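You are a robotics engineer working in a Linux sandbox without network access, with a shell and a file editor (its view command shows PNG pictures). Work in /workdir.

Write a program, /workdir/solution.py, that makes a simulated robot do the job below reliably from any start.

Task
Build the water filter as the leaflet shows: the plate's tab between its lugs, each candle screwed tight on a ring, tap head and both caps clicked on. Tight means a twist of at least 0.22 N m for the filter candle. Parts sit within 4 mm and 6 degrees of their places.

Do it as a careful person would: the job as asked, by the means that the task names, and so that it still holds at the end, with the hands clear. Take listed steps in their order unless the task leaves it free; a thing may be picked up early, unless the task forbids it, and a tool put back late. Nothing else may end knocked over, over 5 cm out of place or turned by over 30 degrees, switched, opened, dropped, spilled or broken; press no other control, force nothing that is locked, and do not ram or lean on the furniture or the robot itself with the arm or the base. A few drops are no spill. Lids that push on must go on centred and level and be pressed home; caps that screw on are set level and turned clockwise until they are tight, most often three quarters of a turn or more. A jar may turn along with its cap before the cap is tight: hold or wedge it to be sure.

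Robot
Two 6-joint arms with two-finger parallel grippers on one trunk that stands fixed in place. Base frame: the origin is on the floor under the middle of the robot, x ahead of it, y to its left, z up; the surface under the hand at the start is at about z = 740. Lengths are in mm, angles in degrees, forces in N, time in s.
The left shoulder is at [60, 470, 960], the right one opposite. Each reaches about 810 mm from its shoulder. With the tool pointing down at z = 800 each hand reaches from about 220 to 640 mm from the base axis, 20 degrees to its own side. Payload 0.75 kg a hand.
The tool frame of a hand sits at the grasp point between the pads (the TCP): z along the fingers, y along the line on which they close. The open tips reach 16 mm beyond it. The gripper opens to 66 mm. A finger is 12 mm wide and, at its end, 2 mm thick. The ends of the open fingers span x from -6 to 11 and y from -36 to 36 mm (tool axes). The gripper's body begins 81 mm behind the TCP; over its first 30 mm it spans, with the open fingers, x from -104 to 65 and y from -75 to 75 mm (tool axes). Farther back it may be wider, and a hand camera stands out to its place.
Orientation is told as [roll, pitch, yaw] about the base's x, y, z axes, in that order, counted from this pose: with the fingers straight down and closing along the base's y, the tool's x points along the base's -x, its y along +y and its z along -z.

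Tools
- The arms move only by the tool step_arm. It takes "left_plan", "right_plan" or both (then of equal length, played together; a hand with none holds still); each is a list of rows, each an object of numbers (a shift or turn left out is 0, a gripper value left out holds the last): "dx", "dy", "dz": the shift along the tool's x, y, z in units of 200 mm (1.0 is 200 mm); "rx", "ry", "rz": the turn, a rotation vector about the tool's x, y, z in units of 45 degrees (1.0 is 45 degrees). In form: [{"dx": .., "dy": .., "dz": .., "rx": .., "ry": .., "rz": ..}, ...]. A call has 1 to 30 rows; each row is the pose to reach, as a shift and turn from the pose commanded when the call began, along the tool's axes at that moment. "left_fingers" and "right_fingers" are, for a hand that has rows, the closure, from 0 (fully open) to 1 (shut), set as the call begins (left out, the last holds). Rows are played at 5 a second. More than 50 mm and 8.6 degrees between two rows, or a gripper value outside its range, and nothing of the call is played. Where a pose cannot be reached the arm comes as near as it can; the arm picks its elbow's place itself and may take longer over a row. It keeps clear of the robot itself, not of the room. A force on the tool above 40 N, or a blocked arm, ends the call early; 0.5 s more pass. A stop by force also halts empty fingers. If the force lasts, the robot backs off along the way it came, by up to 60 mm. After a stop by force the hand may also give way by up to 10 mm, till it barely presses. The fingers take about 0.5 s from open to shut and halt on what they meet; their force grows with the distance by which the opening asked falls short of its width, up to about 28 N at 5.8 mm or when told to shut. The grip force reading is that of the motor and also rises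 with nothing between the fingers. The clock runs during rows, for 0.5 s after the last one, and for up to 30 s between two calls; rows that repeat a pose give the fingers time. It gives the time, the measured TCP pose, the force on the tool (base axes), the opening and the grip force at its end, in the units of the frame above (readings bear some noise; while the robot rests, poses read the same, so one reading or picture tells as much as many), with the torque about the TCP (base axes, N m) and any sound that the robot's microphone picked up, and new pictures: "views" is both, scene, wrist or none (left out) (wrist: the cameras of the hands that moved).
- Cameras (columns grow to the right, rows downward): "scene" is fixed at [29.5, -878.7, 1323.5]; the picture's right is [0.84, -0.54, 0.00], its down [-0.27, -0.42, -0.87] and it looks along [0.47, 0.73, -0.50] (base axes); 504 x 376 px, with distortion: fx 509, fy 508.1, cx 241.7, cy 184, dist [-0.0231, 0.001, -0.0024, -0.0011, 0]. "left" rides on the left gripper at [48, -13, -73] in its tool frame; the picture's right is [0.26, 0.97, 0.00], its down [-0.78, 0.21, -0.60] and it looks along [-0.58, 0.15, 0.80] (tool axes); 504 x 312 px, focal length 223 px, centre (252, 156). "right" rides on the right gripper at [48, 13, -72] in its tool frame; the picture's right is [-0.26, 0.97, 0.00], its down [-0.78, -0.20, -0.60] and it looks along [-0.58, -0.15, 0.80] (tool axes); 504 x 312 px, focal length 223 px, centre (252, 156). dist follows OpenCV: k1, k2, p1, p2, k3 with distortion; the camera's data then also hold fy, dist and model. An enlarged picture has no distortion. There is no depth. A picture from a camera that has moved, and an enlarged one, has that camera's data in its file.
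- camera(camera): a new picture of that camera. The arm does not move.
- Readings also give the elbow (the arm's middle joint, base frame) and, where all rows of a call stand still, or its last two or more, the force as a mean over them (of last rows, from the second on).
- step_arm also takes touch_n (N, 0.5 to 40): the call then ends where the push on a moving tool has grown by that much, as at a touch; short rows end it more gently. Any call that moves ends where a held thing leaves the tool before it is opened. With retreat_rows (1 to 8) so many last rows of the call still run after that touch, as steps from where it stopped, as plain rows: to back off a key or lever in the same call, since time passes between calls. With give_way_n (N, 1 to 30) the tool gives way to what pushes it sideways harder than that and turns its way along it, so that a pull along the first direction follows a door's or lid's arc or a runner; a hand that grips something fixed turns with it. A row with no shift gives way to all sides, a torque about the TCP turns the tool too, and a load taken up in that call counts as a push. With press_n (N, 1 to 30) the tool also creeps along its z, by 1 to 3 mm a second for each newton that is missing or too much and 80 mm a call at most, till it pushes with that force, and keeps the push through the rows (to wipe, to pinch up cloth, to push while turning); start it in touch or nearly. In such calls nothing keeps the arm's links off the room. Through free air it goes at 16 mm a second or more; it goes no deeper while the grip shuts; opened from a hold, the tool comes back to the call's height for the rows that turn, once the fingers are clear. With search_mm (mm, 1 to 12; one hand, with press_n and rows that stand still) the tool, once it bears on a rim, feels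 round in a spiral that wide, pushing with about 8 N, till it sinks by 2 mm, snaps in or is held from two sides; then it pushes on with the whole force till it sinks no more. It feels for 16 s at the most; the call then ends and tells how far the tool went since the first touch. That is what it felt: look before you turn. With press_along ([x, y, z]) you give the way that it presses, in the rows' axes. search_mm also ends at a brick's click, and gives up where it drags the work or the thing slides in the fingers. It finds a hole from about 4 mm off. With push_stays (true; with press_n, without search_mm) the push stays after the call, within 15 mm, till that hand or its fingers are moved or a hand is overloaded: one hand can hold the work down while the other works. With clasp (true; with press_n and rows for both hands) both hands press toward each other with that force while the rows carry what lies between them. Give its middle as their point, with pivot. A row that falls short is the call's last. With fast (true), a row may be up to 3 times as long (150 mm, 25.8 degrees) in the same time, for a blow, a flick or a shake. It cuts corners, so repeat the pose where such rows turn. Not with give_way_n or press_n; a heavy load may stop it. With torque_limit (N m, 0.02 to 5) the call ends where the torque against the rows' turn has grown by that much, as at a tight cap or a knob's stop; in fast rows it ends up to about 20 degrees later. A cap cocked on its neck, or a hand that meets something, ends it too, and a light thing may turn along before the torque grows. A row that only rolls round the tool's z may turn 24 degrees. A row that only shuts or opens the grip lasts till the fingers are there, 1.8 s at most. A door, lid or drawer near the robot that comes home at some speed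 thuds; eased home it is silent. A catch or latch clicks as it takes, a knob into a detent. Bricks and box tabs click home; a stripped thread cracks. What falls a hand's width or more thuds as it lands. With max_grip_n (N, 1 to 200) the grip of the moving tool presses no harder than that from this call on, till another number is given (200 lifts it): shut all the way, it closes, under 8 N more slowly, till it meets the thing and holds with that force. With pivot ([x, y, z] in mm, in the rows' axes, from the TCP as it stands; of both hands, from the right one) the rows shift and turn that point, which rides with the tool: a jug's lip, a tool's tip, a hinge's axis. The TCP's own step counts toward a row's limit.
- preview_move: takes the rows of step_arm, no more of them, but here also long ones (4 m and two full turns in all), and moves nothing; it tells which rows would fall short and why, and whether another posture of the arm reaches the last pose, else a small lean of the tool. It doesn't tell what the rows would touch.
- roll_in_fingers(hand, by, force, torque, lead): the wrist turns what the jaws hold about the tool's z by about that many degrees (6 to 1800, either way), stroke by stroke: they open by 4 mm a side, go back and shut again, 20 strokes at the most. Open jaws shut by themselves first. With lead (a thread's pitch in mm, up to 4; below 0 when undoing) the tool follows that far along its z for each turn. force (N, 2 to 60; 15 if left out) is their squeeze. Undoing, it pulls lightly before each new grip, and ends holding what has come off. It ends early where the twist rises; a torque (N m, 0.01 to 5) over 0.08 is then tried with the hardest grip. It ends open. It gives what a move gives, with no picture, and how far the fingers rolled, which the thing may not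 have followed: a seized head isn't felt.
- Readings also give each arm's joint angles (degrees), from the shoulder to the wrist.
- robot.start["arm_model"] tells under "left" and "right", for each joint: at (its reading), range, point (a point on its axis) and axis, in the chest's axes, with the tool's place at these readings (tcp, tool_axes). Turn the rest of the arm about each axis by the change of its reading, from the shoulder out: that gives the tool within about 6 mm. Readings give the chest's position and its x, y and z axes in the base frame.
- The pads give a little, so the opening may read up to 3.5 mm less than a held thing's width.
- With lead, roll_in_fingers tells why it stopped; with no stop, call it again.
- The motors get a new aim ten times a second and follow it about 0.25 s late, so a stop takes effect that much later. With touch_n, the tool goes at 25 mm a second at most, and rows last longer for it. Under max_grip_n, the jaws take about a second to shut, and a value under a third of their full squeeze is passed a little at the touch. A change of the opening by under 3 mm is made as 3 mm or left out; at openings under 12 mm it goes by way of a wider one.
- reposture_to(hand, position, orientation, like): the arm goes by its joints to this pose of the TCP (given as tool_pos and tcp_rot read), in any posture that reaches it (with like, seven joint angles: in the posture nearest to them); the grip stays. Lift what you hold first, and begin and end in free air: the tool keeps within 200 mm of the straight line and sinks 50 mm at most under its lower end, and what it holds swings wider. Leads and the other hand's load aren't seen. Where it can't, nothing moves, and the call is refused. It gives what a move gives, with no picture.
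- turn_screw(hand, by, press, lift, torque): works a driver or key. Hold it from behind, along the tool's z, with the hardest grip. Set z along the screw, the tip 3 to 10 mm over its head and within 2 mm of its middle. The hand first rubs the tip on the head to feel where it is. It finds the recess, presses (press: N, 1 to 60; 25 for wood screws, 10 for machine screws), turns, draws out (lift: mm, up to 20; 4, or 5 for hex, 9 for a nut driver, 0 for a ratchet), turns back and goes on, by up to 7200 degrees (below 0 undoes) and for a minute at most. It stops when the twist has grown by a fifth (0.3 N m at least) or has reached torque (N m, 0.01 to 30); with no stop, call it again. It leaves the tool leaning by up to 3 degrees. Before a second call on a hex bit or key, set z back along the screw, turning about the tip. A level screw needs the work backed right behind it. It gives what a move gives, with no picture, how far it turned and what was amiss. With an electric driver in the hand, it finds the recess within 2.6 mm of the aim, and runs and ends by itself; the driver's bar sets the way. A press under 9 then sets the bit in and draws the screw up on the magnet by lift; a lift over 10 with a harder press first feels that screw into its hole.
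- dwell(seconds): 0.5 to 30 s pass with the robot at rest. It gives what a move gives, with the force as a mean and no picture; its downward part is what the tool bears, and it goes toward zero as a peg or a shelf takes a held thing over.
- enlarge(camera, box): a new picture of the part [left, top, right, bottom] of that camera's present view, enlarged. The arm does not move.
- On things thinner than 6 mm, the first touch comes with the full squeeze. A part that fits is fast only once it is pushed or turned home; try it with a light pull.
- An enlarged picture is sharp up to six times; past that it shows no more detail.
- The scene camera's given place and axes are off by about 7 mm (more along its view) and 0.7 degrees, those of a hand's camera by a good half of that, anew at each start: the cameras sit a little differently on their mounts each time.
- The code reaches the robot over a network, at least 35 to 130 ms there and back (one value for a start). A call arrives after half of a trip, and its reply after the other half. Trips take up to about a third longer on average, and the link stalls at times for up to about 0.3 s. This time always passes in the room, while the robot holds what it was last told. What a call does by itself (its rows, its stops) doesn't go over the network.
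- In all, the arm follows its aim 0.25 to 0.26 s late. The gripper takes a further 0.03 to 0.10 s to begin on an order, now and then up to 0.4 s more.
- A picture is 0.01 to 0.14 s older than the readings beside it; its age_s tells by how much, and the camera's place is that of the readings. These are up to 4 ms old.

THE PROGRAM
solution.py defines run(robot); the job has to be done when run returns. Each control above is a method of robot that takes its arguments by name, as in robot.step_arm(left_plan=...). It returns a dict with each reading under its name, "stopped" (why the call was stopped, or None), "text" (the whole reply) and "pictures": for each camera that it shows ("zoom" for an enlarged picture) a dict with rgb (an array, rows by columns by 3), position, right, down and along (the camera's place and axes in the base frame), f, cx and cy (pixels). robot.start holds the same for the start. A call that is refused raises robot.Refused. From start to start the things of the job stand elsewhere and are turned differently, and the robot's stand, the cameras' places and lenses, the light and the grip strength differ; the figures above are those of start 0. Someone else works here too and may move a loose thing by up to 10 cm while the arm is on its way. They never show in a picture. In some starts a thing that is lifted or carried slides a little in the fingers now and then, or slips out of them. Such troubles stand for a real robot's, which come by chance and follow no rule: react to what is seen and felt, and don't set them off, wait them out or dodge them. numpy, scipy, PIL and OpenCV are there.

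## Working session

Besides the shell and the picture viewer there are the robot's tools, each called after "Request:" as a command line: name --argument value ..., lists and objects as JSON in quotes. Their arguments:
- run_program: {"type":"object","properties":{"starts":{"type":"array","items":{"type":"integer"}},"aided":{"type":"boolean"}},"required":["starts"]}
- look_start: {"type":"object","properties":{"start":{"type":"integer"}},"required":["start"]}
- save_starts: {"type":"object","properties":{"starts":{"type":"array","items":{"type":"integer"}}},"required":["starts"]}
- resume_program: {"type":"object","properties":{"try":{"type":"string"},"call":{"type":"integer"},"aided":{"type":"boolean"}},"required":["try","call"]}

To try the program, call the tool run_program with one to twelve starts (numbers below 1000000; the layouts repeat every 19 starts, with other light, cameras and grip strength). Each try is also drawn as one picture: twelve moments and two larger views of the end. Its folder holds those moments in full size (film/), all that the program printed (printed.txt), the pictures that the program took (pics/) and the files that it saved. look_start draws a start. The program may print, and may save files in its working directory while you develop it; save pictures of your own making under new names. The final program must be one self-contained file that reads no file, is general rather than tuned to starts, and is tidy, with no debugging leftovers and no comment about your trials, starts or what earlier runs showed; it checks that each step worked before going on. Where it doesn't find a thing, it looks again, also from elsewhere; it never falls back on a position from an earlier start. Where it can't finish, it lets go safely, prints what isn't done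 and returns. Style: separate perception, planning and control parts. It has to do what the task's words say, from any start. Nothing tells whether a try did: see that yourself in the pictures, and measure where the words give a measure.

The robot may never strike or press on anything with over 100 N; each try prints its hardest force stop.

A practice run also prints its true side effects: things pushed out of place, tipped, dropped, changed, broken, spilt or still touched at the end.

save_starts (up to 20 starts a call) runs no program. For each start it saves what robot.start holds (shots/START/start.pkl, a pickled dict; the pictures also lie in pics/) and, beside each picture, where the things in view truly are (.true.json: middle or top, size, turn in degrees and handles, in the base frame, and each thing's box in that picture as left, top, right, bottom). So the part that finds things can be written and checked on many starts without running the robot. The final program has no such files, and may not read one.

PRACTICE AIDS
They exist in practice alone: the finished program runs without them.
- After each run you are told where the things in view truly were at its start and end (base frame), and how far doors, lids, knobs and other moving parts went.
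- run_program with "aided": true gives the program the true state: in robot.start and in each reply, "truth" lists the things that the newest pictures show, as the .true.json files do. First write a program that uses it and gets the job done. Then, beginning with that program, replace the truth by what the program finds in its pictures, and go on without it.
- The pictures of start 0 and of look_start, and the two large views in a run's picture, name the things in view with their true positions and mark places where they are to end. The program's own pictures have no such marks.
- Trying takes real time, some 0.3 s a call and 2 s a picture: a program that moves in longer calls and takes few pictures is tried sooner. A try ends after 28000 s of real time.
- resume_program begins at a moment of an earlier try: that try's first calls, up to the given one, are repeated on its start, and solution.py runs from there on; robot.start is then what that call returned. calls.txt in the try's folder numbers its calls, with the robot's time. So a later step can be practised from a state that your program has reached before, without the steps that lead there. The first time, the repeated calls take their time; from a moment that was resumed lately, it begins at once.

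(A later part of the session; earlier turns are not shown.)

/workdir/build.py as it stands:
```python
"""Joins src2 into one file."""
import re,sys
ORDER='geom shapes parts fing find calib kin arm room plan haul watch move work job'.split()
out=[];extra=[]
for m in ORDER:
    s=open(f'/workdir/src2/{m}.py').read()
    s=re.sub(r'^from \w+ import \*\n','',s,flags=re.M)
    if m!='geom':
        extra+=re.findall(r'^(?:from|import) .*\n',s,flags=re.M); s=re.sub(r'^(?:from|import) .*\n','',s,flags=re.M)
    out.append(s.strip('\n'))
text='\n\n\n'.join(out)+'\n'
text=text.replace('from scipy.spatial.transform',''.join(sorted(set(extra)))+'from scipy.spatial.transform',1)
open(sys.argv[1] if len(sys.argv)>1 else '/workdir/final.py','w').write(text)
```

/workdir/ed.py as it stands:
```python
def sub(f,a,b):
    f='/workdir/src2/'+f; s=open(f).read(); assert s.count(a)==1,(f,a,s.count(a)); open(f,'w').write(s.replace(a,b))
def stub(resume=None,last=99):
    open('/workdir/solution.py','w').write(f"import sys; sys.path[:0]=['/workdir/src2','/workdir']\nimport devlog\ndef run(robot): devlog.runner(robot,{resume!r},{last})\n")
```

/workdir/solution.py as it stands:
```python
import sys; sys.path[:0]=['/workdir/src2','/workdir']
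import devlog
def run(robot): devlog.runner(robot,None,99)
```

```bash
cd /workdir && grep -n "sinks = " src2/watch.py && grep "COT\|OFFS" runs/069_*/log.txt | tail -40
```

```text
120:            sinks = [sink for sink in (0.0, 7.0, 14.0, 21.0, 28.0) if sink < (8.0 if on_wall else 0.6 * part.shape.size)]
runs/069_start128/log.txt:OFFS plat(-0.1 0.5 y0) | believed plate (-0.3 0.3 y0.1)
runs/069_start128/log.txt:OFFS plat(0.6 -0.7 y0) | believed plate (-0.2 0.2 y0.0)
runs/069_start128/log.txt:OFFS plat(-2.0 0.7 y-1) cand(-2.2 0.8) cand(-0.7 0.0) cand(-2.7 0.2) | believed plate (-1.5 0.9 y-1.5)
runs/069_start128/log.txt:OFFS plat(-2.3 -0.4 y0) cand(-2.5 -0.2) cand(-2.6 0.6) cand(-1.8 -0.1) | believed plate (-1.5 0.9 y-1.5)
runs/069_start128/log.txt:OFFS plat(-2.3 -0.4 y0) cand(-2.5 -0.2) cand(-2.9 -0.4) cand(-2.7 0.2) | believed plate (-1.5 0.9 y-1.5)
runs/069_start128/log.txt:COT believed lid/strainer/cap (0.0 -0.2) (-0.7 -1.4) (-0.9 -1.8)
runs/069_start128/log.txt:OFFS plat(-2.3 -0.4 y0) barr(-1.7 -0.1) lid(-0.7 -0.4) stra(-1.0 -1.3) cand(-2.5 -0.2) cand(-2.9 -0.4) cand(-2.7 0.2) | believed plate (-1.9 -0.3 y-0.0)
runs/069_start128/log.txt:COT after (-0.1 -1.1)
runs/069_start128/log.txt:OFFS plat(-2.3 -0.4 y0) barr(-1.7 -0.1) lid(-0.7 -0.4) stra(0.3 -0.7) cand(-2.5 -0.2) cand(-2.9 -0.4) cand(-2.7 0.2) | believed plate (-1.9 -0.3 y-0.0)
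runs/069_start128/log.txt:OFFS plat(-2.3 -0.4 y0) barr(-1.7 -0.1) lid(-0.7 -0.4) stra(-0.0 -1.6) cand(-2.5 -0.2) cand(-2.9 -0.4) cand(-2.7 0.2) | believed plate (-1.9 -0.3 y-0.0)
runs/069_start129/log.txt:OFFS plat(-0.9 -2.2 y1) | believed plate (-0.8 -1.6 y0.3)
runs/069_start129/log.txt:OFFS plat(0.5 -1.9 y1) | believed plate (-0.7 -1.7 y0.2)
runs/069_start129/log.txt:OFFS plat(1.3 1.6 y-2) cand(-0.7 1.1) cand(0.9 2.6) cand(1.9 0.8) | believed plate (1.3 1.5 y-1.3)
runs/069_start129/log.txt:OFFS plat(-0.6 0.4 y-1) cand(-1.3 0.3) cand(-0.2 0.9) cand(0.0 -0.4) | believed plate (1.3 1.5 y-1.3)
runs/069_start129/log.txt:OFFS plat(-0.6 0.4 y-1) cand(-1.3 0.3) cand(-1.0 1.5) cand(-0.8 0.2) | believed plate (1.3 1.5 y-1.3)
runs/069_start129/log.txt:COT believed lid/strainer/cap (0.4 0.8) (0.2 1.5) (-0.1 1.5)
runs/069_start129/log.txt:OFFS plat(-0.6 0.4 y-1) barr(0.2 0.7) lid(0.7 1.5) stra(1.3 2.3) cand(-1.8 -0.6) cand(-1.5 0.6) cand(-0.8 0.2) | believed plate (-0.6 -0.2 y-1.0)
runs/069_start129/log.txt:COT after (0.5 0.6)
runs/069_start129/log.txt:OFFS plat(-0.6 0.4 y-1) barr(0.2 0.7) lid(0.7 1.5) stra(1.6 0.9) cand(-1.8 -0.6) cand(-1.5 0.6) cand(-0.8 0.2) | believed plate (-0.6 -0.2 y-1.0)
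runs/069_start129/log.txt:OFFS plat(-0.6 0.4 y-1) barr(0.2 0.7) lid(0.7 1.5) stra(0.7 1.5) cand(-1.8 -0.6) cand(-1.5 0.6) cand(-0.8 0.2) | believed plate (-0.6 -0.2 y-1.0)
runs/069_start130/log.txt:OFFS plat(-1.3 -1.3 y1) | believed plate (-0.9 -0.5 y0.1)
runs/069_start130/log.txt:OFFS plat(-2.0 -0.1 y1) | believed plate (-0.6 -0.3 y0.2)
runs/069_start130/log.txt:OFFS plat(-1.3 -1.2 y0) cand(-2.2 -0.7) cand(-1.7 -1.2) cand(-2.3 -1.1) | believed plate (-1.5 -1.1 y-0.8)
runs/069_start130/log.txt:OFFS plat(-2.0 -0.1 y1) cand(-1.3 -1.0) cand(-2.4 -0.0) cand(-0.8 0.6) | believed plate (-1.5 -1.1 y-0.8)
runs/069_start130/log.txt:OFFS plat(-1.0 -0.4 y1) cand(-1.3 -1.0) cand(-2.4 -0.0) cand(-0.8 0.6) | believed plate (-1.5 -1.1 y-0.8)
runs/069_start130/log.txt:COT believed lid/strainer/cap (-0.6 -1.4) (-1.2 -3.1) (-1.5 -3.9)
runs/069_start130/log.txt:OFFS plat(-2.3 -1.1 y1) barr(-0.7 -1.0) lid(-0.9 -2.0) stra(-1.2 -3.0) cand(-1.5 -2.0) cand(-2.4 -0.0) cand(-1.1 -0.4) | believed plate (-1.1 -0.7 y0.4)
runs/069_start130/log.txt:COT after (-0.7 -1.2)
runs/069_start130/log.txt:OFFS plat(-2.3 -1.1 y1) barr(-0.7 -1.0) lid(-0.7 -1.0) stra(0.5 -0.3) cand(-1.5 -2.0) cand(-2.4 -0.0) cand(-1.1 -0.4) | believed plate (-1.1 -0.7 y0.4)
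runs/069_start130/log.txt:OFFS plat(-2.3 -1.1 y1) barr(-0.7 -1.0) lid(-0.7 -1.0) stra(0.3 -1.3) cand(-1.5 -2.0) cand(-2.4 -0.0) cand(-1.1 -0.4) | believed plate (-1.1 -0.7 y0.4)
runs/069_start131/log.txt:OFFS plat(-0.6 -1.5 y1) | believed plate (-1.1 -1.2 y0.7)
runs/069_start131/log.txt:OFFS plat(1.3 -2.1 y1) | believed plate (-0.9 -1.2 y0.7)
runs/069_start131/log.txt:OFFS plat(0.2 1.3 y-2) cand(1.5 0.4) cand(0.2 2.1) cand(-0.5 0.6) | believed plate (0.1 1.8 y-2.1)
runs/069_start131/log.txt:OFFS plat(-0.3 -0.9 y0) cand(0.2 -0.3) cand(-0.3 0.2) cand(0.2 -0.7) | believed plate (0.1 1.8 y-2.1)
runs/069_start131/log.txt:OFFS plat(-0.3 -0.9 y0) cand(0.2 -0.3) cand(-0.3 0.2) cand(-0.8 -0.4) | believed plate (0.2 1.8 y-2.1)
runs/069_start131/log.txt:COT believed lid/strainer/cap (-0.7 -1.4) (-0.8 -2.8) (-1.8 -3.4)
runs/069_start131/log.txt:OFFS plat(-0.3 -0.9 y0) barr(-0.0 -1.6) lid(-1.0 -1.3) stra(-1.5 -3.3) cand(0.2 -0.3) cand(-0.6 -0.7) cand(-0.8 -0.4) | believed plate (-0.2 -0.3 y-0.6)
runs/069_start131/log.txt:COT after (-0.4 -0.4)
runs/069_start131/log.txt:OFFS plat(-0.3 -0.9 y0) barr(-0.0 -1.6) lid(-0.0 -1.6) stra(0.5 0.3) cand(0.2 -0.3) cand(-0.6 -0.7) cand(-0.8 -0.4) | believed plate (-0.2 -0.3 y-0.6)
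runs/069_start131/log.txt:OFFS plat(-0.3 -0.9 y0) barr(-0.0 -1.6) lid(-0.0 -1.6) stra(0.3 -0.7) cand(0.2 -0.3) cand(-0.6 -0.7) cand(-0.8 -0.4) | believed plate (-0.2 -0.3 y-0.6)
```

```bash
cd /workdir && sed -n 105,140p src2/watch.py
```

```text
        return missing

    def measure_in_hand(self, arm):
        """Finds how the held part lies between the fingers; a clear one shows well enough only over the dark board."""
        part, T, on_wall = arm.held, arm.tool @ arm.in_hand, arm.grasp.on_wall
        if part.shape.clear and self.room.ground(place_of(T), -50.0) < BOARD_TOP:
            return False
        view = self.view_of(arm, part, T, 10.0)
        tool = arm.tool
        T, pads = tool @ arm.in_hand, apply(tool, [PAD_MIDDLE, 0.0, 6.0])
        stiffness, pivot = stiffness_along(tool, IN_HAND_SPREAD), apply(inverse(T), pads)
        swings = [turned(T, rot_z(angle), pads) for angle in ((0, -2, 2, -4, 4, -6, 6) if on_wall else (0,))]
        fit = best_fit(part.shape, swings, view, 4.0, stiffness, pivot)
        shown = fit.share >= (0.14 if on_wall else 0.2)
        if fit.score < GOOD_FIT + 0.08 and (shown or not on_wall):
            sinks = [sink for sink in (0.0, 7.0, 14.0, 21.0, 28.0) if sink < (8.0 if on_wall else 0.6 * part.shape.size)]
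            slips = [shifted(turned(T, rot(tool[:3, 1] * angle), pads), -UP * sink)
                     for angle in (0, -10, 10, -22, 22, -36, 36) for sink in (sinks[:2] if angle else sinks)]
            other = best_fit(part.shape, slips, view, 12.0, stiffness, pivot)
            if other.score > fit.score + 0.08 and other.share > 0.14:
                fit, shown = other, shown or other.score > GOOD_FIT + 0.14
        found = shown and fit.score > (GOOD_FIT + 0.2 if part.shape.clear else GOOD_FIT - 0.06)
        if found:
            arm.in_hand = inverse(tool) @ fit.pose
        return found
```

```bash
cd /workdir && python3 - <<'E'
from ed import *
sub('watch.py',"sinks = [sink for sink in (0.0, 7.0, 14.0, 21.0, 28.0) if sink < (8.0 if on_wall else 0.6 * part.shape.size)]","sinks = [sink for sink in range(0, 29, 7) if sink < (8.0 if on_wall else 0.6 * part.shape.size)]")
E
python3 build.py solution.py; python3 lint.py solution.py; awk 'length>120' solution.py; wc -l solution.py; cp solution.py built_2005.py; grep -n "open(\|truth\|pickle\|devlog\|print(" solution.py; head -40 solution.py
```

```text
unused def run
unused arg edges _eye
unused arg edges _spacing
stored only set()
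dups []
2894 solution.py
1202:    def open(self, width=FULL_OPENING):
1223:        self.open(self.grasp.opening)
2140:            arm.open()
2145:        arm.open()
2175:        arm.open()
2397:        arm.open()
2410:        arm.open(grasp.opening)
2638:        arm.open(arm.grasp.width + 10.0)
2830:                arm.open(arm.grasp.width + 10.0)
2877:                print(f"While {name}: {setback}.")
2894:    print("Not done: " + ", ".join(name for name, _ in steps) + "." if steps else "The filter is built.")
"""Builds the gravity water filter shown on the leaflet.

Perception fits models of the parts to the edges in the hand cameras' pictures, and calibrates the arms from the
same sightings. Planning chooses grasps, free routes and places to set things down. Control slides the tank to where
the right arm reaches all over it and then fits the parts in the leaflet's order. Each step is checked by sight,
feel or sound; one that fails raises a Setback, after which lost parts are looked for and the step is tried again.
"""

import contextlib
import copy
import functools
import itertools

import cv2
import numpy as np
from scipy.ndimage import gaussian_filter1d
from scipy.sparse import csgraph, csr_matrix
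from scipy.spatial.transform import Rotation

# =============================================================================
# Geometry. Lengths are in mm, angles in degrees, poses are 4x4 matrices.
# =============================================================================

UP = np.array([0.0, 0.0, 1.0])
FINGERS_DOWN = np.diag([-1.0, 1.0, -1.0])


class Setback(Exception):
    """A step went wrong in a way that a new look and a new try may mend."""


def vec(*values):
    return np.array(values, float)


def unit(v):
    v = np.asarray(v, float)
    return v / np.maximum(np.linalg.norm(v, axis=-1, keepdims=True), 1e-9)
```

Request:
run_program --starts '[132,133,134,135,136,137,138,139,140,141,142,143]'

```text
start 132: the program ran to its end; ended at 3516 s after 1706 calls; force stops 0; side effects: wfilter strainer on the floor; picture: runs/070_start132/film.png
truly, at the start (base frame, mm): filter tank middle [531.0, 53.0, 848.0], turned -93.0 degrees; candle plate middle [580.0, 255.0, 780.0], turned -93.0 degrees; sealing ring middle [439.0, -58.0, 762.0], turned -93.0 degrees; sealing ring middle [435.0, -128.0, 762.0], turned -93.0 degrees; sealing ring middle [432.0, -198.0, 762.0], turned -93.0 degrees; filter barrel middle [569.0, -165.0, 819.0], turned -93.0 degrees; filter lid middle [435.0, 388.0, 766.0], turned -93.0 degrees; strainer cup middle [584.0, 451.0, 773.0], turned 51.0 degrees; filter candle middle [620.0, -322.0, 776.0], turned -74.0 degrees; filter candle middle [530.0, -301.0, 776.0], turned 38.0 degrees; filter candle middle [412.0, -312.0, 803.0], turned -93.0 degrees; dust cap middle [393.0, 244.0, 760.0], turned -93.0 degrees; tap head middle [394.0, 154.0, 766.0], turned -93.0 degrees; vent cap middle [367.0,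 -90.0, 761.0], turned -93.0 degrees; black work board middle [499.0, 54.0, 754.0], turned -93.0 degrees
truly, at the end (base frame, mm): filter tank middle [396.0, -520.0, 836.0], turned -154.0 degrees; candle plate middle [409.0, -546.0, 944.0], turned -154.0 degrees; filter barrel middle [413.0, -553.0, 1000.0], turned 32.0 degrees; filter lid middle [413.0, -554.0, 1074.0], turned 154.0 degrees; strainer cup middle [393.0, -176.0, 21.0], turned -17.0 degrees; filter candle middle [367.0, -551.0, 989.0], turned 18.0 degrees; filter candle middle [439.0, -516.0, 989.0], turned -134.0 degrees; dust cap middle [393.0, 244.0, 760.0], turned -93.0 degrees; tap head middle [356.0, -439.0, 868.0], turned 129.0 degrees; vent cap middle [413.0, -554.0, 971.0], turned -155.0 degrees
While fitting the strainer: the right arm stopped: stopped in row 8 (right hand): the held thing left the tool; the commanded pose is now the measured one.
While fitting the strainer: the strainer is askew between the fingers.
While fitting the strainer: the right arm stopped: stopped in row 8 (right hand): the held thing left the tool; the commanded pose is now the measured one.
While fitting the strainer: the strainer is not to be found.
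While fitting the strainer: the strainer is not to be found.
While fitting the strainer: the strainer is not to be found.
While fitting the strainer: the strainer is not to be found.
While fitting the strainer: the strainer is not to be found.
Not done: fitting the strainer, fitting the dust cap.

start 133: the program ran to its end; ended at 2099 s after 1247 calls; force stops 0; side effects: none; picture: runs/070_start133/film.png
truly, at the start (base frame, mm): filter tank middle [483.0, -94.0, 848.0], turned -88.0 degrees; candle plate middle [514.0, 113.0, 780.0], turned -88.0 degrees; sealing ring middle [401.0, -212.0, 762.0], turned -88.0 degrees; sealing ring middle [403.0, -282.0, 762.0], turned -88.0 degrees; sealing ring middle [406.0, -352.0, 762.0], turned -88.0 degrees; filter barrel middle [571.0, -299.0, 819.0], turned -92.0 degrees; filter lid middle [359.0, 232.0, 766.0], turned -88.0 degrees; strainer cup middle [581.0, 346.0, 768.0], turned 53.0 degrees; filter candle middle [589.0, -439.0, 776.0], turned 11.0 degrees; filter candle middle [505.0, -441.0, 776.0], turned -34.0 degrees; filter candle middle [400.0, -433.0, 776.0], turned 108.0 degrees; dust cap middle [320.0, 97.0, 760.0], turned -13.0 degrees; tap head middle [338.0, -4.0, 766.0], turned -88.0 degrees; vent cap middle [351.0, -246.0, 761.0], turned -16.0 degrees; black work board middle [451.0, -95.0, 754.0], turned -88.0 degrees
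truly, at the end (base frame, mm): filter tank middle [376.0, -661.0, 836.0], turned -53.0 degrees; candle plate middle [400.0, -644.0, 944.0], turned -53.0 degrees; filter barrel middle [407.0, -638.0, 1000.0], turned -152.0 degrees; filter lid middle [406.0, -638.0, 1074.0], turned 80.0 degrees; strainer cup middle [405.0, -637.0, 1082.0], turned -171.0 degrees; filter candle middle [365.0, -621.0, 989.0], turned 25.0 degrees; filter candle middle [413.0, -684.0, 989.0], turned -35.0 degrees; filter candle middle [444.0, -611.0, 989.0], turned 75.0 degrees; dust cap middle [405.0, -637.0, 1101.0], turned -100.0 degrees; tap head middle [304.0, -715.0, 868.0], turned -110.0 degrees
While fitting the strainer: the strainer is askew between the fingers.
The filter is built.

start 134: the program ran to its end; ended at 2054 s after 1148 calls; force stops 0; side effects: none; picture: runs/070_start134/film.png
truly, at the start (base frame, mm): filter tank middle [515.0, -38.0, 848.0], turned -89.0 degrees; candle plate middle [551.0, 168.0, 780.0], turned -89.0 degrees; sealing ring middle [430.0, -154.0, 762.0], turned -89.0 degrees; sealing ring middle [431.0, -224.0, 762.0], turned -89.0 degrees; sealing ring middle [432.0, -294.0, 762.0], turned -89.0 degrees; filter barrel middle [567.0, -252.0, 819.0], turned -89.0 degrees; filter lid middle [398.0, 290.0, 766.0], turned -89.0 degrees; strainer cup middle [608.0, 327.0, 773.0], turned 147.0 degrees; filter candle middle [609.0, -406.0, 803.0], turned -89.0 degrees; filter candle middle [530.0, -389.0, 776.0], turned 82.0 degrees; filter candle middle [424.0, -402.0, 776.0], turned 118.0 degrees; dust cap middle [361.0, 155.0, 760.0], turned -99.0 degrees; tap head middle [372.0, 55.0, 766.0], turned -89.0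 degrees; vent cap middle [361.0, -190.0, 761.0], turned -89.0 degrees; black work board middle [483.0, -38.0, 754.0], turned -89.0 degrees
truly, at the end (base frame, mm): filter tank middle [371.0, -618.0, 836.0], turned -166.0 degrees; candle plate middle [378.0, -647.0, 944.0], turned -166.0 degrees; filter barrel middle [381.0, -655.0, 1000.0], turned 65.0 degrees; filter lid middle [380.0, -654.0, 1074.0], turned 101.0 degrees; strainer cup middle [380.0, -654.0, 1082.0], turned 4.0 degrees; filter candle middle [392.0, -701.0, 989.0], turned -81.0 degrees; filter candle middle [336.0, -644.0, 989.0], turned 58.0 degrees; filter candle middle [414.0, -624.0, 989.0], turned 23.0 degrees; dust cap middle [380.0, -654.0, 1101.0], turned 139.0 degrees; tap head middle [349.0, -531.0, 868.0], turned 151.0 degrees; vent cap middle [381.0, -656.0, 971.0], turned -139.0 degrees
While placing the tank: the candle is not where it was.
The filter is built.

start 135: the program ran to its end; ended at 2262 s after 1288 calls; force stops 0; side effects: none; picture: runs/070_start135/film.png
truly, at the start (base frame, mm): filter tank middle [585.0, 96.0, 848.0], turned -89.0 degrees; candle plate middle [620.0, 302.0, 780.0], turned -89.0 degrees; sealing ring middle [502.0, -21.0, 762.0], turned -89.0 degrees; sealing ring middle [503.0, -91.0, 762.0], turned -89.0 degrees; sealing ring middle [505.0, -161.0, 762.0], turned -89.0 degrees; filter barrel middle [678.0, -117.0, 819.0], turned 40.0 degrees; filter lid middle [475.0, 521.0, 765.0], turned 71.0 degrees; strainer cup middle [659.0, 490.0, 773.0], turned -22.0 degrees; filter candle middle [699.0, -288.0, 776.0], turned -162.0 degrees; filter candle middle [587.0, -274.0, 803.0], turned -89.0 degrees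; filter candle middle [493.0, -277.0, 803.0], turned -89.0 degrees; dust cap middle [435.0, 277.0, 760.0], turned -89.0 degrees; tap head middle [442.0, 187.0, 766.0], turned -89.0 degrees; vent cap middle [459.0, -68.0, 761.0], turned 30.0 degrees; black work board middle [554.0, 95.0, 754.0], turned -89.0 degrees
truly, at the end (base frame, mm): filter tank middle [438.0, -492.0, 836.0], turned 166.0 degrees; candle plate middle [430.0, -521.0, 944.0], turned 166.0 degrees; filter barrel middle [427.0, -529.0, 1000.0], turned 30.0 degrees; filter lid middle [427.0, -529.0, 1074.0], turned -136.0 degrees; strainer cup middle [426.0, -528.0, 1082.0], turned -148.0 degrees; filter candle middle [473.0, -517.0, 989.0], turned 115.0 degrees; filter candle middle [395.0, -497.0, 989.0], turned -79.0 degrees; filter candle middle [417.0, -574.0, 989.0], turned -66.0 degrees; dust cap middle [426.0, -528.0, 1101.0], turned -173.0 degrees; tap head middle [460.0, -405.0, 868.0], turned 93.0 degrees
While placing the tank: the candle is not where it was.
While fitting the ring: the ring cannot be brought to its place as it is held.
The filter is built.

start 136: the program ran to its end; ended at 2136 s after 1201 calls; force stops 0; side effects: none; picture: runs/070_start136/film.png
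truly, at the start (base frame, mm): filter tank middle [468.0, 66.0, 848.0], turned -92.0 degrees; candle plate middle [514.0, 270.0, 780.0], turned -92.0 degrees; sealing ring middle [378.0, -46.0, 762.0], turned -92.0 degrees; sealing ring middle [376.0, -116.0, 762.0], turned -92.0 degrees; sealing ring middle [374.0, -186.0, 762.0], turned -92.0 degrees; filter barrel middle [571.0, -178.0, 819.0], turned -5.0 degrees; filter lid middle [344.0, 485.0, 765.0], turned 175.0 degrees; strainer cup middle [558.0, 459.0, 773.0], turned 24.0 degrees; filter candle middle [546.0, -306.0, 803.0], turned -92.0 degrees; filter candle middle [451.0, -304.0, 803.0], turned -92.0 degrees; filter candle middle [371.0, -322.0, 776.0], turned -115.0 degrees; dust cap middle [327.0, 255.0, 760.0], turned -92.0 degrees; tap head middle [329.0, 165.0, 766.0], turned -92.0 degrees; vent cap middle [307.0, -79.0, 761.0], turned -92.0 degrees; black work board middle [437.0, 67.0, 754.0], turned -92.0 degrees
truly, at the end (base frame, mm): filter tank middle [411.0, -512.0, 836.0], turned -151.0 degrees; candle plate middle [425.0, -537.0, 944.0], turned -151.0 degrees; filter barrel middle [429.0, -545.0, 1000.0], turned 82.0 degrees; filter lid middle [428.0, -545.0, 1074.0], turned -72.0 degrees; strainer cup middle [428.0, -545.0, 1082.0], turned -118.0 degrees; filter candle middle [452.0, -585.0, 989.0], turned -162.0 degrees; filter candle middle [453.0, -505.0, 989.0], turned -117.0 degrees; filter candle middle [384.0, -544.0, 989.0], turned 159.0 degrees; dust cap middle [428.0, -545.0, 1101.0], turned 169.0 degrees; tap head middle [367.0, -434.0, 869.0], turned 117.0 degrees; vent cap middle [430.0, -545.0, 971.0], turned -168.0 degrees
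While placing the tank: the right arm stopped: stopped in row 8 (right hand): the held thing left the tool; the commanded pose is now the measured one.
The filter is built.

start 137: the program ran to its end; ended at 2032 s after 1189 calls; force stops 0; side effects: none; picture: runs/070_start137/film.png
truly, at the start (base frame, mm): filter tank middle [568.0, -44.0, 848.0], turned -89.0 degrees; candle plate middle [605.0, 162.0, 780.0], turned -89.0 degrees; sealing ring middle [482.0, -160.0, 762.0], turned -89.0 degrees; sealing ring middle [483.0, -230.0, 762.0], turned -89.0 degrees; sealing ring middle [484.0, -300.0, 762.0], turned -89.0 degrees; filter barrel middle [606.0, -247.0, 819.0], turned 88.0 degrees; filter lid middle [484.0, 356.0, 766.0], turned -91.0 degrees; strainer cup middle [651.0, 355.0, 773.0], turned -50.0 degrees; filter candle middle [660.0, -413.0, 803.0], turned -89.0 degrees; filter candle middle [570.0, -392.0, 776.0], turned -162.0 degrees; filter candle middle [470.0, -415.0, 803.0], turned -89.0 degrees; dust cap middle [438.0, 158.0, 760.0], turned -72.0 degrees; tap head middle [425.0, 50.0, 766.0], turned -89.0 degrees; vent cap middle [413.0, -195.0, 761.0], turned -89.0 degrees; black work board middle [536.0, -44.0, 754.0], turned -89.0 degrees
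truly, at the end (base frame, mm): filter tank middle [432.0, -602.0, 836.0], turned 137.0 degrees; candle plate middle [412.0, -625.0, 944.0], turned 137.0 degrees; filter barrel middle [405.0, -631.0, 1000.0], turned 58.0 degrees; filter lid middle [405.0, -630.0, 1074.0], turned 61.0 degrees; strainer cup middle [405.0, -629.0, 1082.0], turned -176.0 degrees; filter candle middle [392.0, -587.0, 989.0], turned -81.0 degrees; filter candle middle [374.0, -665.0, 989.0], turned 111.0 degrees; filter candle middle [451.0, -642.0, 989.0], turned -125.0 degrees; dust cap middle [405.0, -629.0, 1101.0], turned -177.0 degrees; tap head middle [492.0, -536.0, 868.0], turned 93.0 degrees
While placing the tank: the right arm stopped: stopped in row 8 (right hand): the held thing left the tool; the commanded pose is now the measured one.
While fitting the strainer: the left arm stopped: stopped in row 7 (left hand): the held thing left the tool; the commanded pose is now the measured one.
The filter is built.

start 138: the program ran to its end; ended at 1971 s after 1143 calls; force stops 0; side effects: none; picture: runs/070_start138/film.png
truly, at the start (base frame, mm): filter tank middle [521.0, -23.0, 848.0], turned -90.0 degrees; candle plate middle [560.0, 182.0, 780.0], turned -90.0 degrees; sealing ring middle [435.0, -139.0, 762.0], turned -90.0 degrees; sealing ring middle [436.0, -209.0, 762.0], turned -90.0 degrees; sealing ring middle [436.0, -279.0, 762.0], turned -90.0 degrees; filter barrel middle [571.0, -238.0, 819.0], turned -90.0 degrees; filter lid middle [445.0, 384.0, 766.0], turned 12.0 degrees; strainer cup middle [612.0, 336.0, 773.0], turned 158.0 degrees; filter candle middle [611.0, -393.0, 803.0], turned -90.0 degrees; filter candle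 middle [516.0, -393.0, 803.0], turned -90.0 degrees; filter candle middle [421.0, -394.0, 803.0], turned -90.0 degrees; dust cap middle [374.0, 161.0, 760.0], turned -90.0 degrees; tap head middle [379.0, 71.0, 766.0], turned -90.0 degrees; vent cap middle [365.0, -174.0, 761.0], turned -90.0 degrees; black work board middle [490.0, -24.0, 754.0], turned -90.0 degrees
truly, at the end (base frame, mm): filter tank middle [390.0, -602.0, 836.0], turned -164.0 degrees; candle plate middle [398.0, -631.0, 944.0], turned -165.0 degrees; filter barrel middle [400.0, -639.0, 1000.0], turned -106.0 degrees; filter lid middle [400.0, -638.0, 1074.0], turned -121.0 degrees; strainer cup middle [399.0, -638.0, 1082.0], turned 28.0 degrees; filter candle middle [356.0, -628.0, 989.0], turned 51.0 degrees; filter candle middle [412.0, -684.0, 989.0], turned -170.0 degrees; filter candle middle [433.0, -607.0, 989.0], turned -127.0 degrees; dust cap middle [399.0, -638.0, 1101.0], turned 175.0 degrees; tap head middle [366.0, -516.0, 868.0], turned 152.0 degrees; vent cap middle [400.0, -639.0, 971.0], turned -56.0 degrees
The filter is built.

start 139: the program ran to its end; ended at 2008 s after 1173 calls; force stops 0; side effects: none; picture: runs/070_start139/film.png
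truly, at the start (base frame, mm): filter tank middle [511.0, 59.0, 848.0], turned 87.0 degrees; candle plate middle [531.0, 260.0, 780.0], turned -93.0 degrees; sealing ring middle [390.0, -54.0, 762.0], turned -93.0 degrees; sealing ring middle [387.0, -124.0, 762.0], turned -93.0 degrees; sealing ring middle [384.0, -194.0, 762.0], turned -93.0 degrees; filter barrel middle [520.0, -160.0, 819.0], turned -93.0 degrees; filter lid middle [386.0, 392.0, 766.0], turned -93.0 degrees; strainer cup middle [528.0, 423.0, 773.0], turned -175.0 degrees; filter candle middle [553.0, -317.0, 803.0], turned -93.0 degrees; filter candle middle [465.0, -303.0, 776.0], turned -45.0 degrees; filter candle middle [363.0, -308.0, 803.0], turned -93.0 degrees; dust cap middle [344.0, 249.0, 760.0], turned -93.0 degrees; tap head middle [345.0, 158.0, 766.0], turned -93.0 degrees; vent cap middle [348.0, -73.0, 761.0], turned -92.0 degrees; black work board middle [450.0, 58.0, 754.0], turned -93.0 degrees
truly, at the end (base frame, mm): filter tank middle [445.0, -508.0, 836.0], turned 31.0 degrees; candle plate middle [430.0, -482.0, 944.0], turned 30.0 degrees; filter barrel middle [424.0, -474.0, 1000.0], turned -152.0 degrees; filter lid middle [423.0, -475.0, 1074.0], turned 159.0 degrees; strainer cup middle [423.0, -474.0, 1082.0], turned 58.0 degrees; filter candle middle [403.0, -434.0, 989.0], turned -161.0 degrees; filter candle middle [403.0, -514.0, 989.0], turned -27.0 degrees; filter candle middle [472.0, -474.0, 989.0], turned -159.0 degrees; dust cap middle [423.0, -474.0, 1101.0], turned -172.0 degrees
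While fitting the lid: the lid is not where it was.
The filter is built.

start 140: the program ran to its end; ended at 2097 s after 1210 calls; force stops 0; side effects: none; picture: runs/070_start140/film.png
truly, at the start (base frame, mm): filter tank middle [587.0, 35.0, 848.0], turned -88.0 degrees; candle plate middle [618.0, 241.0, 780.0], turned -88.0 degrees; sealing ring middle [505.0, -84.0, 762.0], turned -88.0 degrees; sealing ring middle [508.0, -154.0, 762.0], turned -88.0 degrees; sealing ring middle [511.0, -224.0, 762.0], turned -88.0 degrees; filter barrel middle [644.0, -178.0, 819.0], turned -88.0 degrees; filter lid middle [462.0, 360.0, 766.0], turned -88.0 degrees; strainer cup middle [681.0, 495.0, 765.0], turned -177.0 degrees; filter candle middle [692.0, -305.0, 776.0], turned 57.0 degrees; filter candle middle [595.0, -335.0, 803.0], turned -88.0 degrees; filter candle middle [500.0, -339.0, 803.0], turned -88.0 degrees; dust cap middle [458.0, 204.0, 760.0], turned 118.0 degrees; tap head middle [442.0, 124.0, 766.0], turned -88.0 degrees; vent cap middle [457.0, -122.0, 761.0], turned 86.0 degrees; black work board middle [555.0, 33.0, 754.0], turned -88.0 degrees
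truly, at the end (base frame, mm): filter tank middle [442.0, -536.0, 836.0], turned -29.0 degrees; candle plate middle [458.0, -509.0, 944.0], turned -29.0 degrees; filter barrel middle [461.0, -501.0, 1000.0], turned -59.0 degrees; filter lid middle [460.0, -501.0, 1074.0], turned 180.0 degrees; strainer cup middle [459.0, -501.0, 1082.0], turned 178.0 degrees; filter candle middle [416.0, -502.0, 989.0], turned 82.0 degrees; filter candle middle [486.0, -541.0, 989.0], turned -125.0 degrees; filter candle middle [485.0, -461.0, 989.0], turned -96.0 degrees; dust cap middle [459.0, -501.0, 1101.0], turned 48.0 degrees; tap head middle [399.0, -614.0, 869.0], turned -87.0 degrees; vent cap middle [462.0, -501.0, 971.0], turned 28.0 degrees
While placing the tank: the candle cannot be brought to its place as it is held.
While fitting the dust cap: the dust cap is not where it was.
The filter is built.

start 141: the program ran to its end; ended at 1990 s after 1117 calls; force stops 0; side effects: none; picture: runs/070_start141/film.png
truly, at the start (base frame, mm): filter tank middle [475.0, -18.0, 848.0], turned -90.0 degrees; candle plate middle [514.0, 187.0, 780.0], turned -90.0 degrees; sealing ring middle [388.0, -133.0, 762.0], turned -90.0 degrees; sealing ring middle [389.0, -203.0, 762.0], turned -90.0 degrees; sealing ring middle [389.0, -273.0, 762.0], turned -90.0 degrees; filter barrel middle [548.0, -230.0, 819.0], turned 28.0 degrees; filter lid middle [340.0, 409.0, 764.0], turned -171.0 degrees; strainer cup middle [567.0, 344.0, 773.0], turned -36.0 degrees; filter candle middle [576.0, -383.0, 776.0], turned 111.0 degrees; filter candle middle [469.0, -388.0, 803.0], turned -90.0 degrees; filter candle middle [374.0, -388.0, 803.0], turned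 -90.0 degrees; dust cap middle [331.0, 154.0, 760.0], turned -54.0 degrees; tap head middle [333.0, 77.0, 766.0], turned -90.0 degrees; vent cap middle [318.0, -168.0, 761.0], turned -90.0 degrees; black work board middle [443.0, -18.0, 754.0], turned -90.0 degrees
truly, at the end (base frame, mm): filter tank middle [383.0, -601.0, 836.0], turned -167.0 degrees; candle plate middle [390.0, -629.0, 944.0], turned -166.0 degrees; filter barrel middle [392.0, -637.0, 1000.0], turned -102.0 degrees; filter lid middle [391.0, -637.0, 1074.0], turned -65.0 degrees; strainer cup middle [391.0, -637.0, 1082.0], turned -172.0 degrees; filter candle middle [403.0, -683.0, 989.0], turned 153.0 degrees; filter candle middle [348.0, -625.0, 989.0], turned -144.0 degrees; filter candle middle [426.0, -606.0, 989.0], turned -128.0 degrees; dust cap middle [391.0, -637.0, 1101.0], turned -159.0 degrees; tap head middle [363.0, -513.0, 868.0], turned 149.0 degrees; vent cap middle [392.0, -638.0, 971.0], turned -166.0 degrees
The filter is built.

start 142: the program ran to its end; ended at 2030 s after 1184 calls; force stops 0; side effects: none; picture: runs/070_start142/film.png
truly, at the start (base frame, mm): filter tank middle [482.0, 33.0, 848.0], turned -87.0 degrees; candle plate middle [511.0, 240.0, 780.0], turned -87.0 degrees; sealing ring middle [401.0, -86.0, 762.0], turned -87.0 degrees; sealing ring middle [405.0, -156.0, 762.0], turned -87.0 degrees; sealing ring middle [408.0, -226.0, 762.0], turned -87.0 degrees; filter barrel middle [600.0, -166.0, 819.0], turned 170.0 degrees; filter lid middle [354.0, 357.0, 766.0], turned -87.0 degrees; strainer cup middle [506.0, 441.0, 773.0], turned -44.0 degrees; filter candle middle [571.0, -348.0, 776.0], turned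 90.0 degrees; filter candle middle [494.0, -337.0, 803.0], turned -87.0 degrees; filter candle middle [399.0, -342.0, 803.0], turned -87.0 degrees; dust cap middle [326.0, 210.0, 760.0], turned -87.0 degrees; tap head middle [336.0, 120.0, 766.0], turned -87.0 degrees; vent cap middle [333.0, -125.0, 761.0], turned -87.0 degrees; black work board middle [450.0, 31.0, 754.0], turned -87.0 degrees; water filter leaflet middle [770.0, 324.0, 873.0], turned -86.0 degrees
truly, at the end (base frame, mm): filter tank middle [399.0, -564.0, 836.0], turned -161.0 degrees; candle plate middle [409.0, -592.0, 944.0], turned -160.0 degrees; filter barrel middle [412.0, -600.0, 1000.0], turned -106.0 degrees; filter lid middle [412.0, -599.0, 1074.0], turned 154.0 degrees; strainer cup middle [411.0, -599.0, 1082.0], turned -178.0 degrees; filter candle middle [367.0, -592.0, 989.0], turned -44.0 degrees; filter candle middle [442.0, -565.0, 989.0], turned -136.0 degrees; filter candle middle [428.0, -644.0, 989.0], turned -165.0 degrees; dust cap middle [411.0, -599.0, 1101.0], turned -151.0 degrees; tap head middle [370.0, -479.0, 868.0], turned 158.0 degrees; vent cap middle [413.0, -600.0, 971.0], turned 170.0 degrees
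While fitting the lid: the left arm stopped: stopped in row 6 (left hand): the held thing left the tool; the commanded pose is now the measured one.
While fitting the dust cap: the dust cap is not where it was.
The filter is built.

start 143: the program ran to its end; ended at 2063 s after 1195 calls; force stops 0; side effects: none; picture: runs/070_start143/film.png
truly, at the start (base frame, mm): filter tank middle [594.0, 90.0, 848.0], turned -90.0 degrees; candle plate middle [633.0, 295.0, 780.0], turned -90.0 degrees; sealing ring middle [508.0, -25.0, 762.0], turned -90.0 degrees; sealing ring middle [508.0, -95.0, 762.0], turned -90.0 degrees; sealing ring middle [509.0, -165.0, 762.0], turned -90.0 degrees; filter barrel middle [656.0, -135.0, 819.0], turned 158.0 degrees; filter lid middle [465.0, 507.0, 766.0], turned 163.0 degrees; strainer cup middle [685.0, 507.0, 773.0], turned 39.0 degrees; filter candle middle [684.0, -280.0, 803.0], turned -90.0 degrees; filter candle middle [596.0, -296.0, 776.0], turned 76.0 degrees; filter candle middle [494.0, -280.0, 803.0], turned -90.0 degrees; dust cap middle [447.0, 274.0, 760.0], turned -90.0 degrees; tap head middle [452.0, 184.0, 766.0], turned -90.0 degrees; vent cap middle [438.0, -61.0, 761.0], turned -90.0 degrees; black work board middle [563.0, 90.0, 754.0], turned -90.0 degrees
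truly, at the end (base frame, mm): filter tank middle [454.0, -477.0, 836.0], turned 151.0 degrees; candle plate middle [440.0, -504.0, 944.0], turned 150.0 degrees; filter barrel middle [434.0, -511.0, 1000.0], turned 108.0 degrees; filter lid middle [433.0, -510.0, 1074.0], turned 50.0 degrees; strainer cup middle [433.0, -509.0, 1082.0], turned -46.0 degrees; filter candle middle [412.0, -552.0, 989.0], turned -158.0 degrees; filter candle middle [412.0, -472.0, 989.0], turned 69.0 degrees; filter candle middle [481.0, -511.0, 989.0], turned -127.0 degrees; dust cap middle [433.0, -509.0, 1101.0], turned -141.0 degrees; tap head middle [498.0, -399.0, 868.0], turned 107.0 degrees
While fitting the vent cap: the vent cap is not where it was.
The filter is built.
```

```bash
cd /workdir && cat chk.py && cat > /tmp/r70.txt <<'E'
133|376 -661 -53|400 -644 -53|407 -638|406 -638|405 -637|405 -637|365 -621 413 -684 444 -611
134|371 -618 -166|378 -647 -166|381 -655|380 -654|380 -654|380 -654|392 -701 336 -644 414 -624
135|438 -492 166|430 -521 166|427 -529|427 -529|426 -528|426 -528|473 -517 395 -497 417 -574
136|411 -512 -151|425 -537 -151|429 -545|428 -545|428 -545|428 -545|452 -585 453 -505 384 -544
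137|432 -602 137|412 -625 137|405 -631|405 -630|405 -629|405 -629|392 -587 374 -665 451 -642
138|390 -602 -164|398 -631 -165|400 -639|400 -638|399 -638|399 -638|356 -628 412 -684 433 -607
139|445 -508 31|430 -482 30|424 -474|423 -475|423 -474|423 -474|403 -434 403 -514 472 -474
140|442 -536 -29|458 -509 -29|461 -501|460 -501|459 -501|459 -501|416 -502 486 -541 485 -461
141|383 -601 -167|390 -629 -166|392 -637|391 -637|391 -637|391 -637|403 -683 348 -625 426 -606
142|399 -564 -161|409 -592 -160|412 -600|412 -599|411 -599|411 -599|367 -592 442 -565 428 -644
143|454 -477 151|440 -504 150|434 -511|433 -510|433 -509|433 -509|412 -552 412 -472 481 -511
E
python3 chk.py /tmp/r70.txt; ls runs/070_start132 | head -20; grep -n "left the tool" runs/070_start132/calls.txt | cut -c1-200
```

```text
"""chk.py FILE: rows 'start | tank x y yaw | plate x y yaw | barrel x y | lid x y | strainer x y | cap x y | candles x y ...' -> offsets from the tank's axis"""
import sys,numpy as np
for l in open(sys.argv[1]):
    s,*f=[np.array(x.split(),float) for x in l.split('|')]
    u=lambda a:np.array([np.cos(np.radians(a-90)),np.sin(np.radians(a-90))])
    ax=f[0][:2]-37.9*u(f[0][2]); pl=f[1][:2]-8.85*u(f[1][2])
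    studs=[ax+46*u(f[0][2]+a) for a in (60,180,300)]
    c=[min(np.linalg.norm(p-q) for q in studs) for p in f[6].reshape(-1,2)]
    print(int(s[0]),'plate %.1f (%.0f deg)'%(np.linalg.norm(pl-ax),f[1][2]-f[0][2]),'barrel/lid/strainer/cap',*['%.1f'%np.linalg.norm(p-ax) for p in f[2:6]],'candles',*['%.1f'%x for x in c])
133 plate 0.9 (0 deg) barrel/lid/strainer/cap 0.8 0.3 1.7 1.7 candles 1.3 1.1 1.1
134 plate 0.8 (0 deg) barrel/lid/strainer/cap 0.9 0.8 0.8 0.8 candles 1.7 1.9 1.4
135 plate 1.3 (0 deg) barrel/lid/strainer/cap 1.8 1.8 2.9 2.9 candles 0.9 0.8 0.9
136 plate 0.4 (0 deg) barrel/lid/strainer/cap 0.4 1.4 1.4 1.4 candles 0.5 0.7 0.7
137 plate 1.8 (0 deg) barrel/lid/strainer/cap 1.7 1.2 1.4 1.4 candles 1.5 1.8 1.9
138 plate 1.1 (-1 deg) barrel/lid/strainer/cap 0.7 0.6 1.5 1.5 candles 0.7 1.8 1.8
139 plate 1.2 (-1 deg) barrel/lid/strainer/cap 2.1 2.5 2.9 2.9 candles 2.4 1.8 0.9
140 plate 2.5 (0 deg) barrel/lid/strainer/cap 2.0 1.9 2.3 2.3 candles 2.3 2.3 2.8
141 plate 0.7 (1 deg) barrel/lid/strainer/cap 1.0 1.1 1.1 1.1 candles 1.2 0.7 1.0
142 plate 0.8 (1 deg) barrel/lid/strainer/cap 0.7 1.1 0.9 0.9 candles 1.2 0.5 1.8
143 plate 1.5 (-1 deg) barrel/lid/strainer/cap 1.8 2.6 2.9 2.9 candles 2.1 1.3 1.8
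calls.txt
film
film.png
pics
printed.txt
solution.py
```

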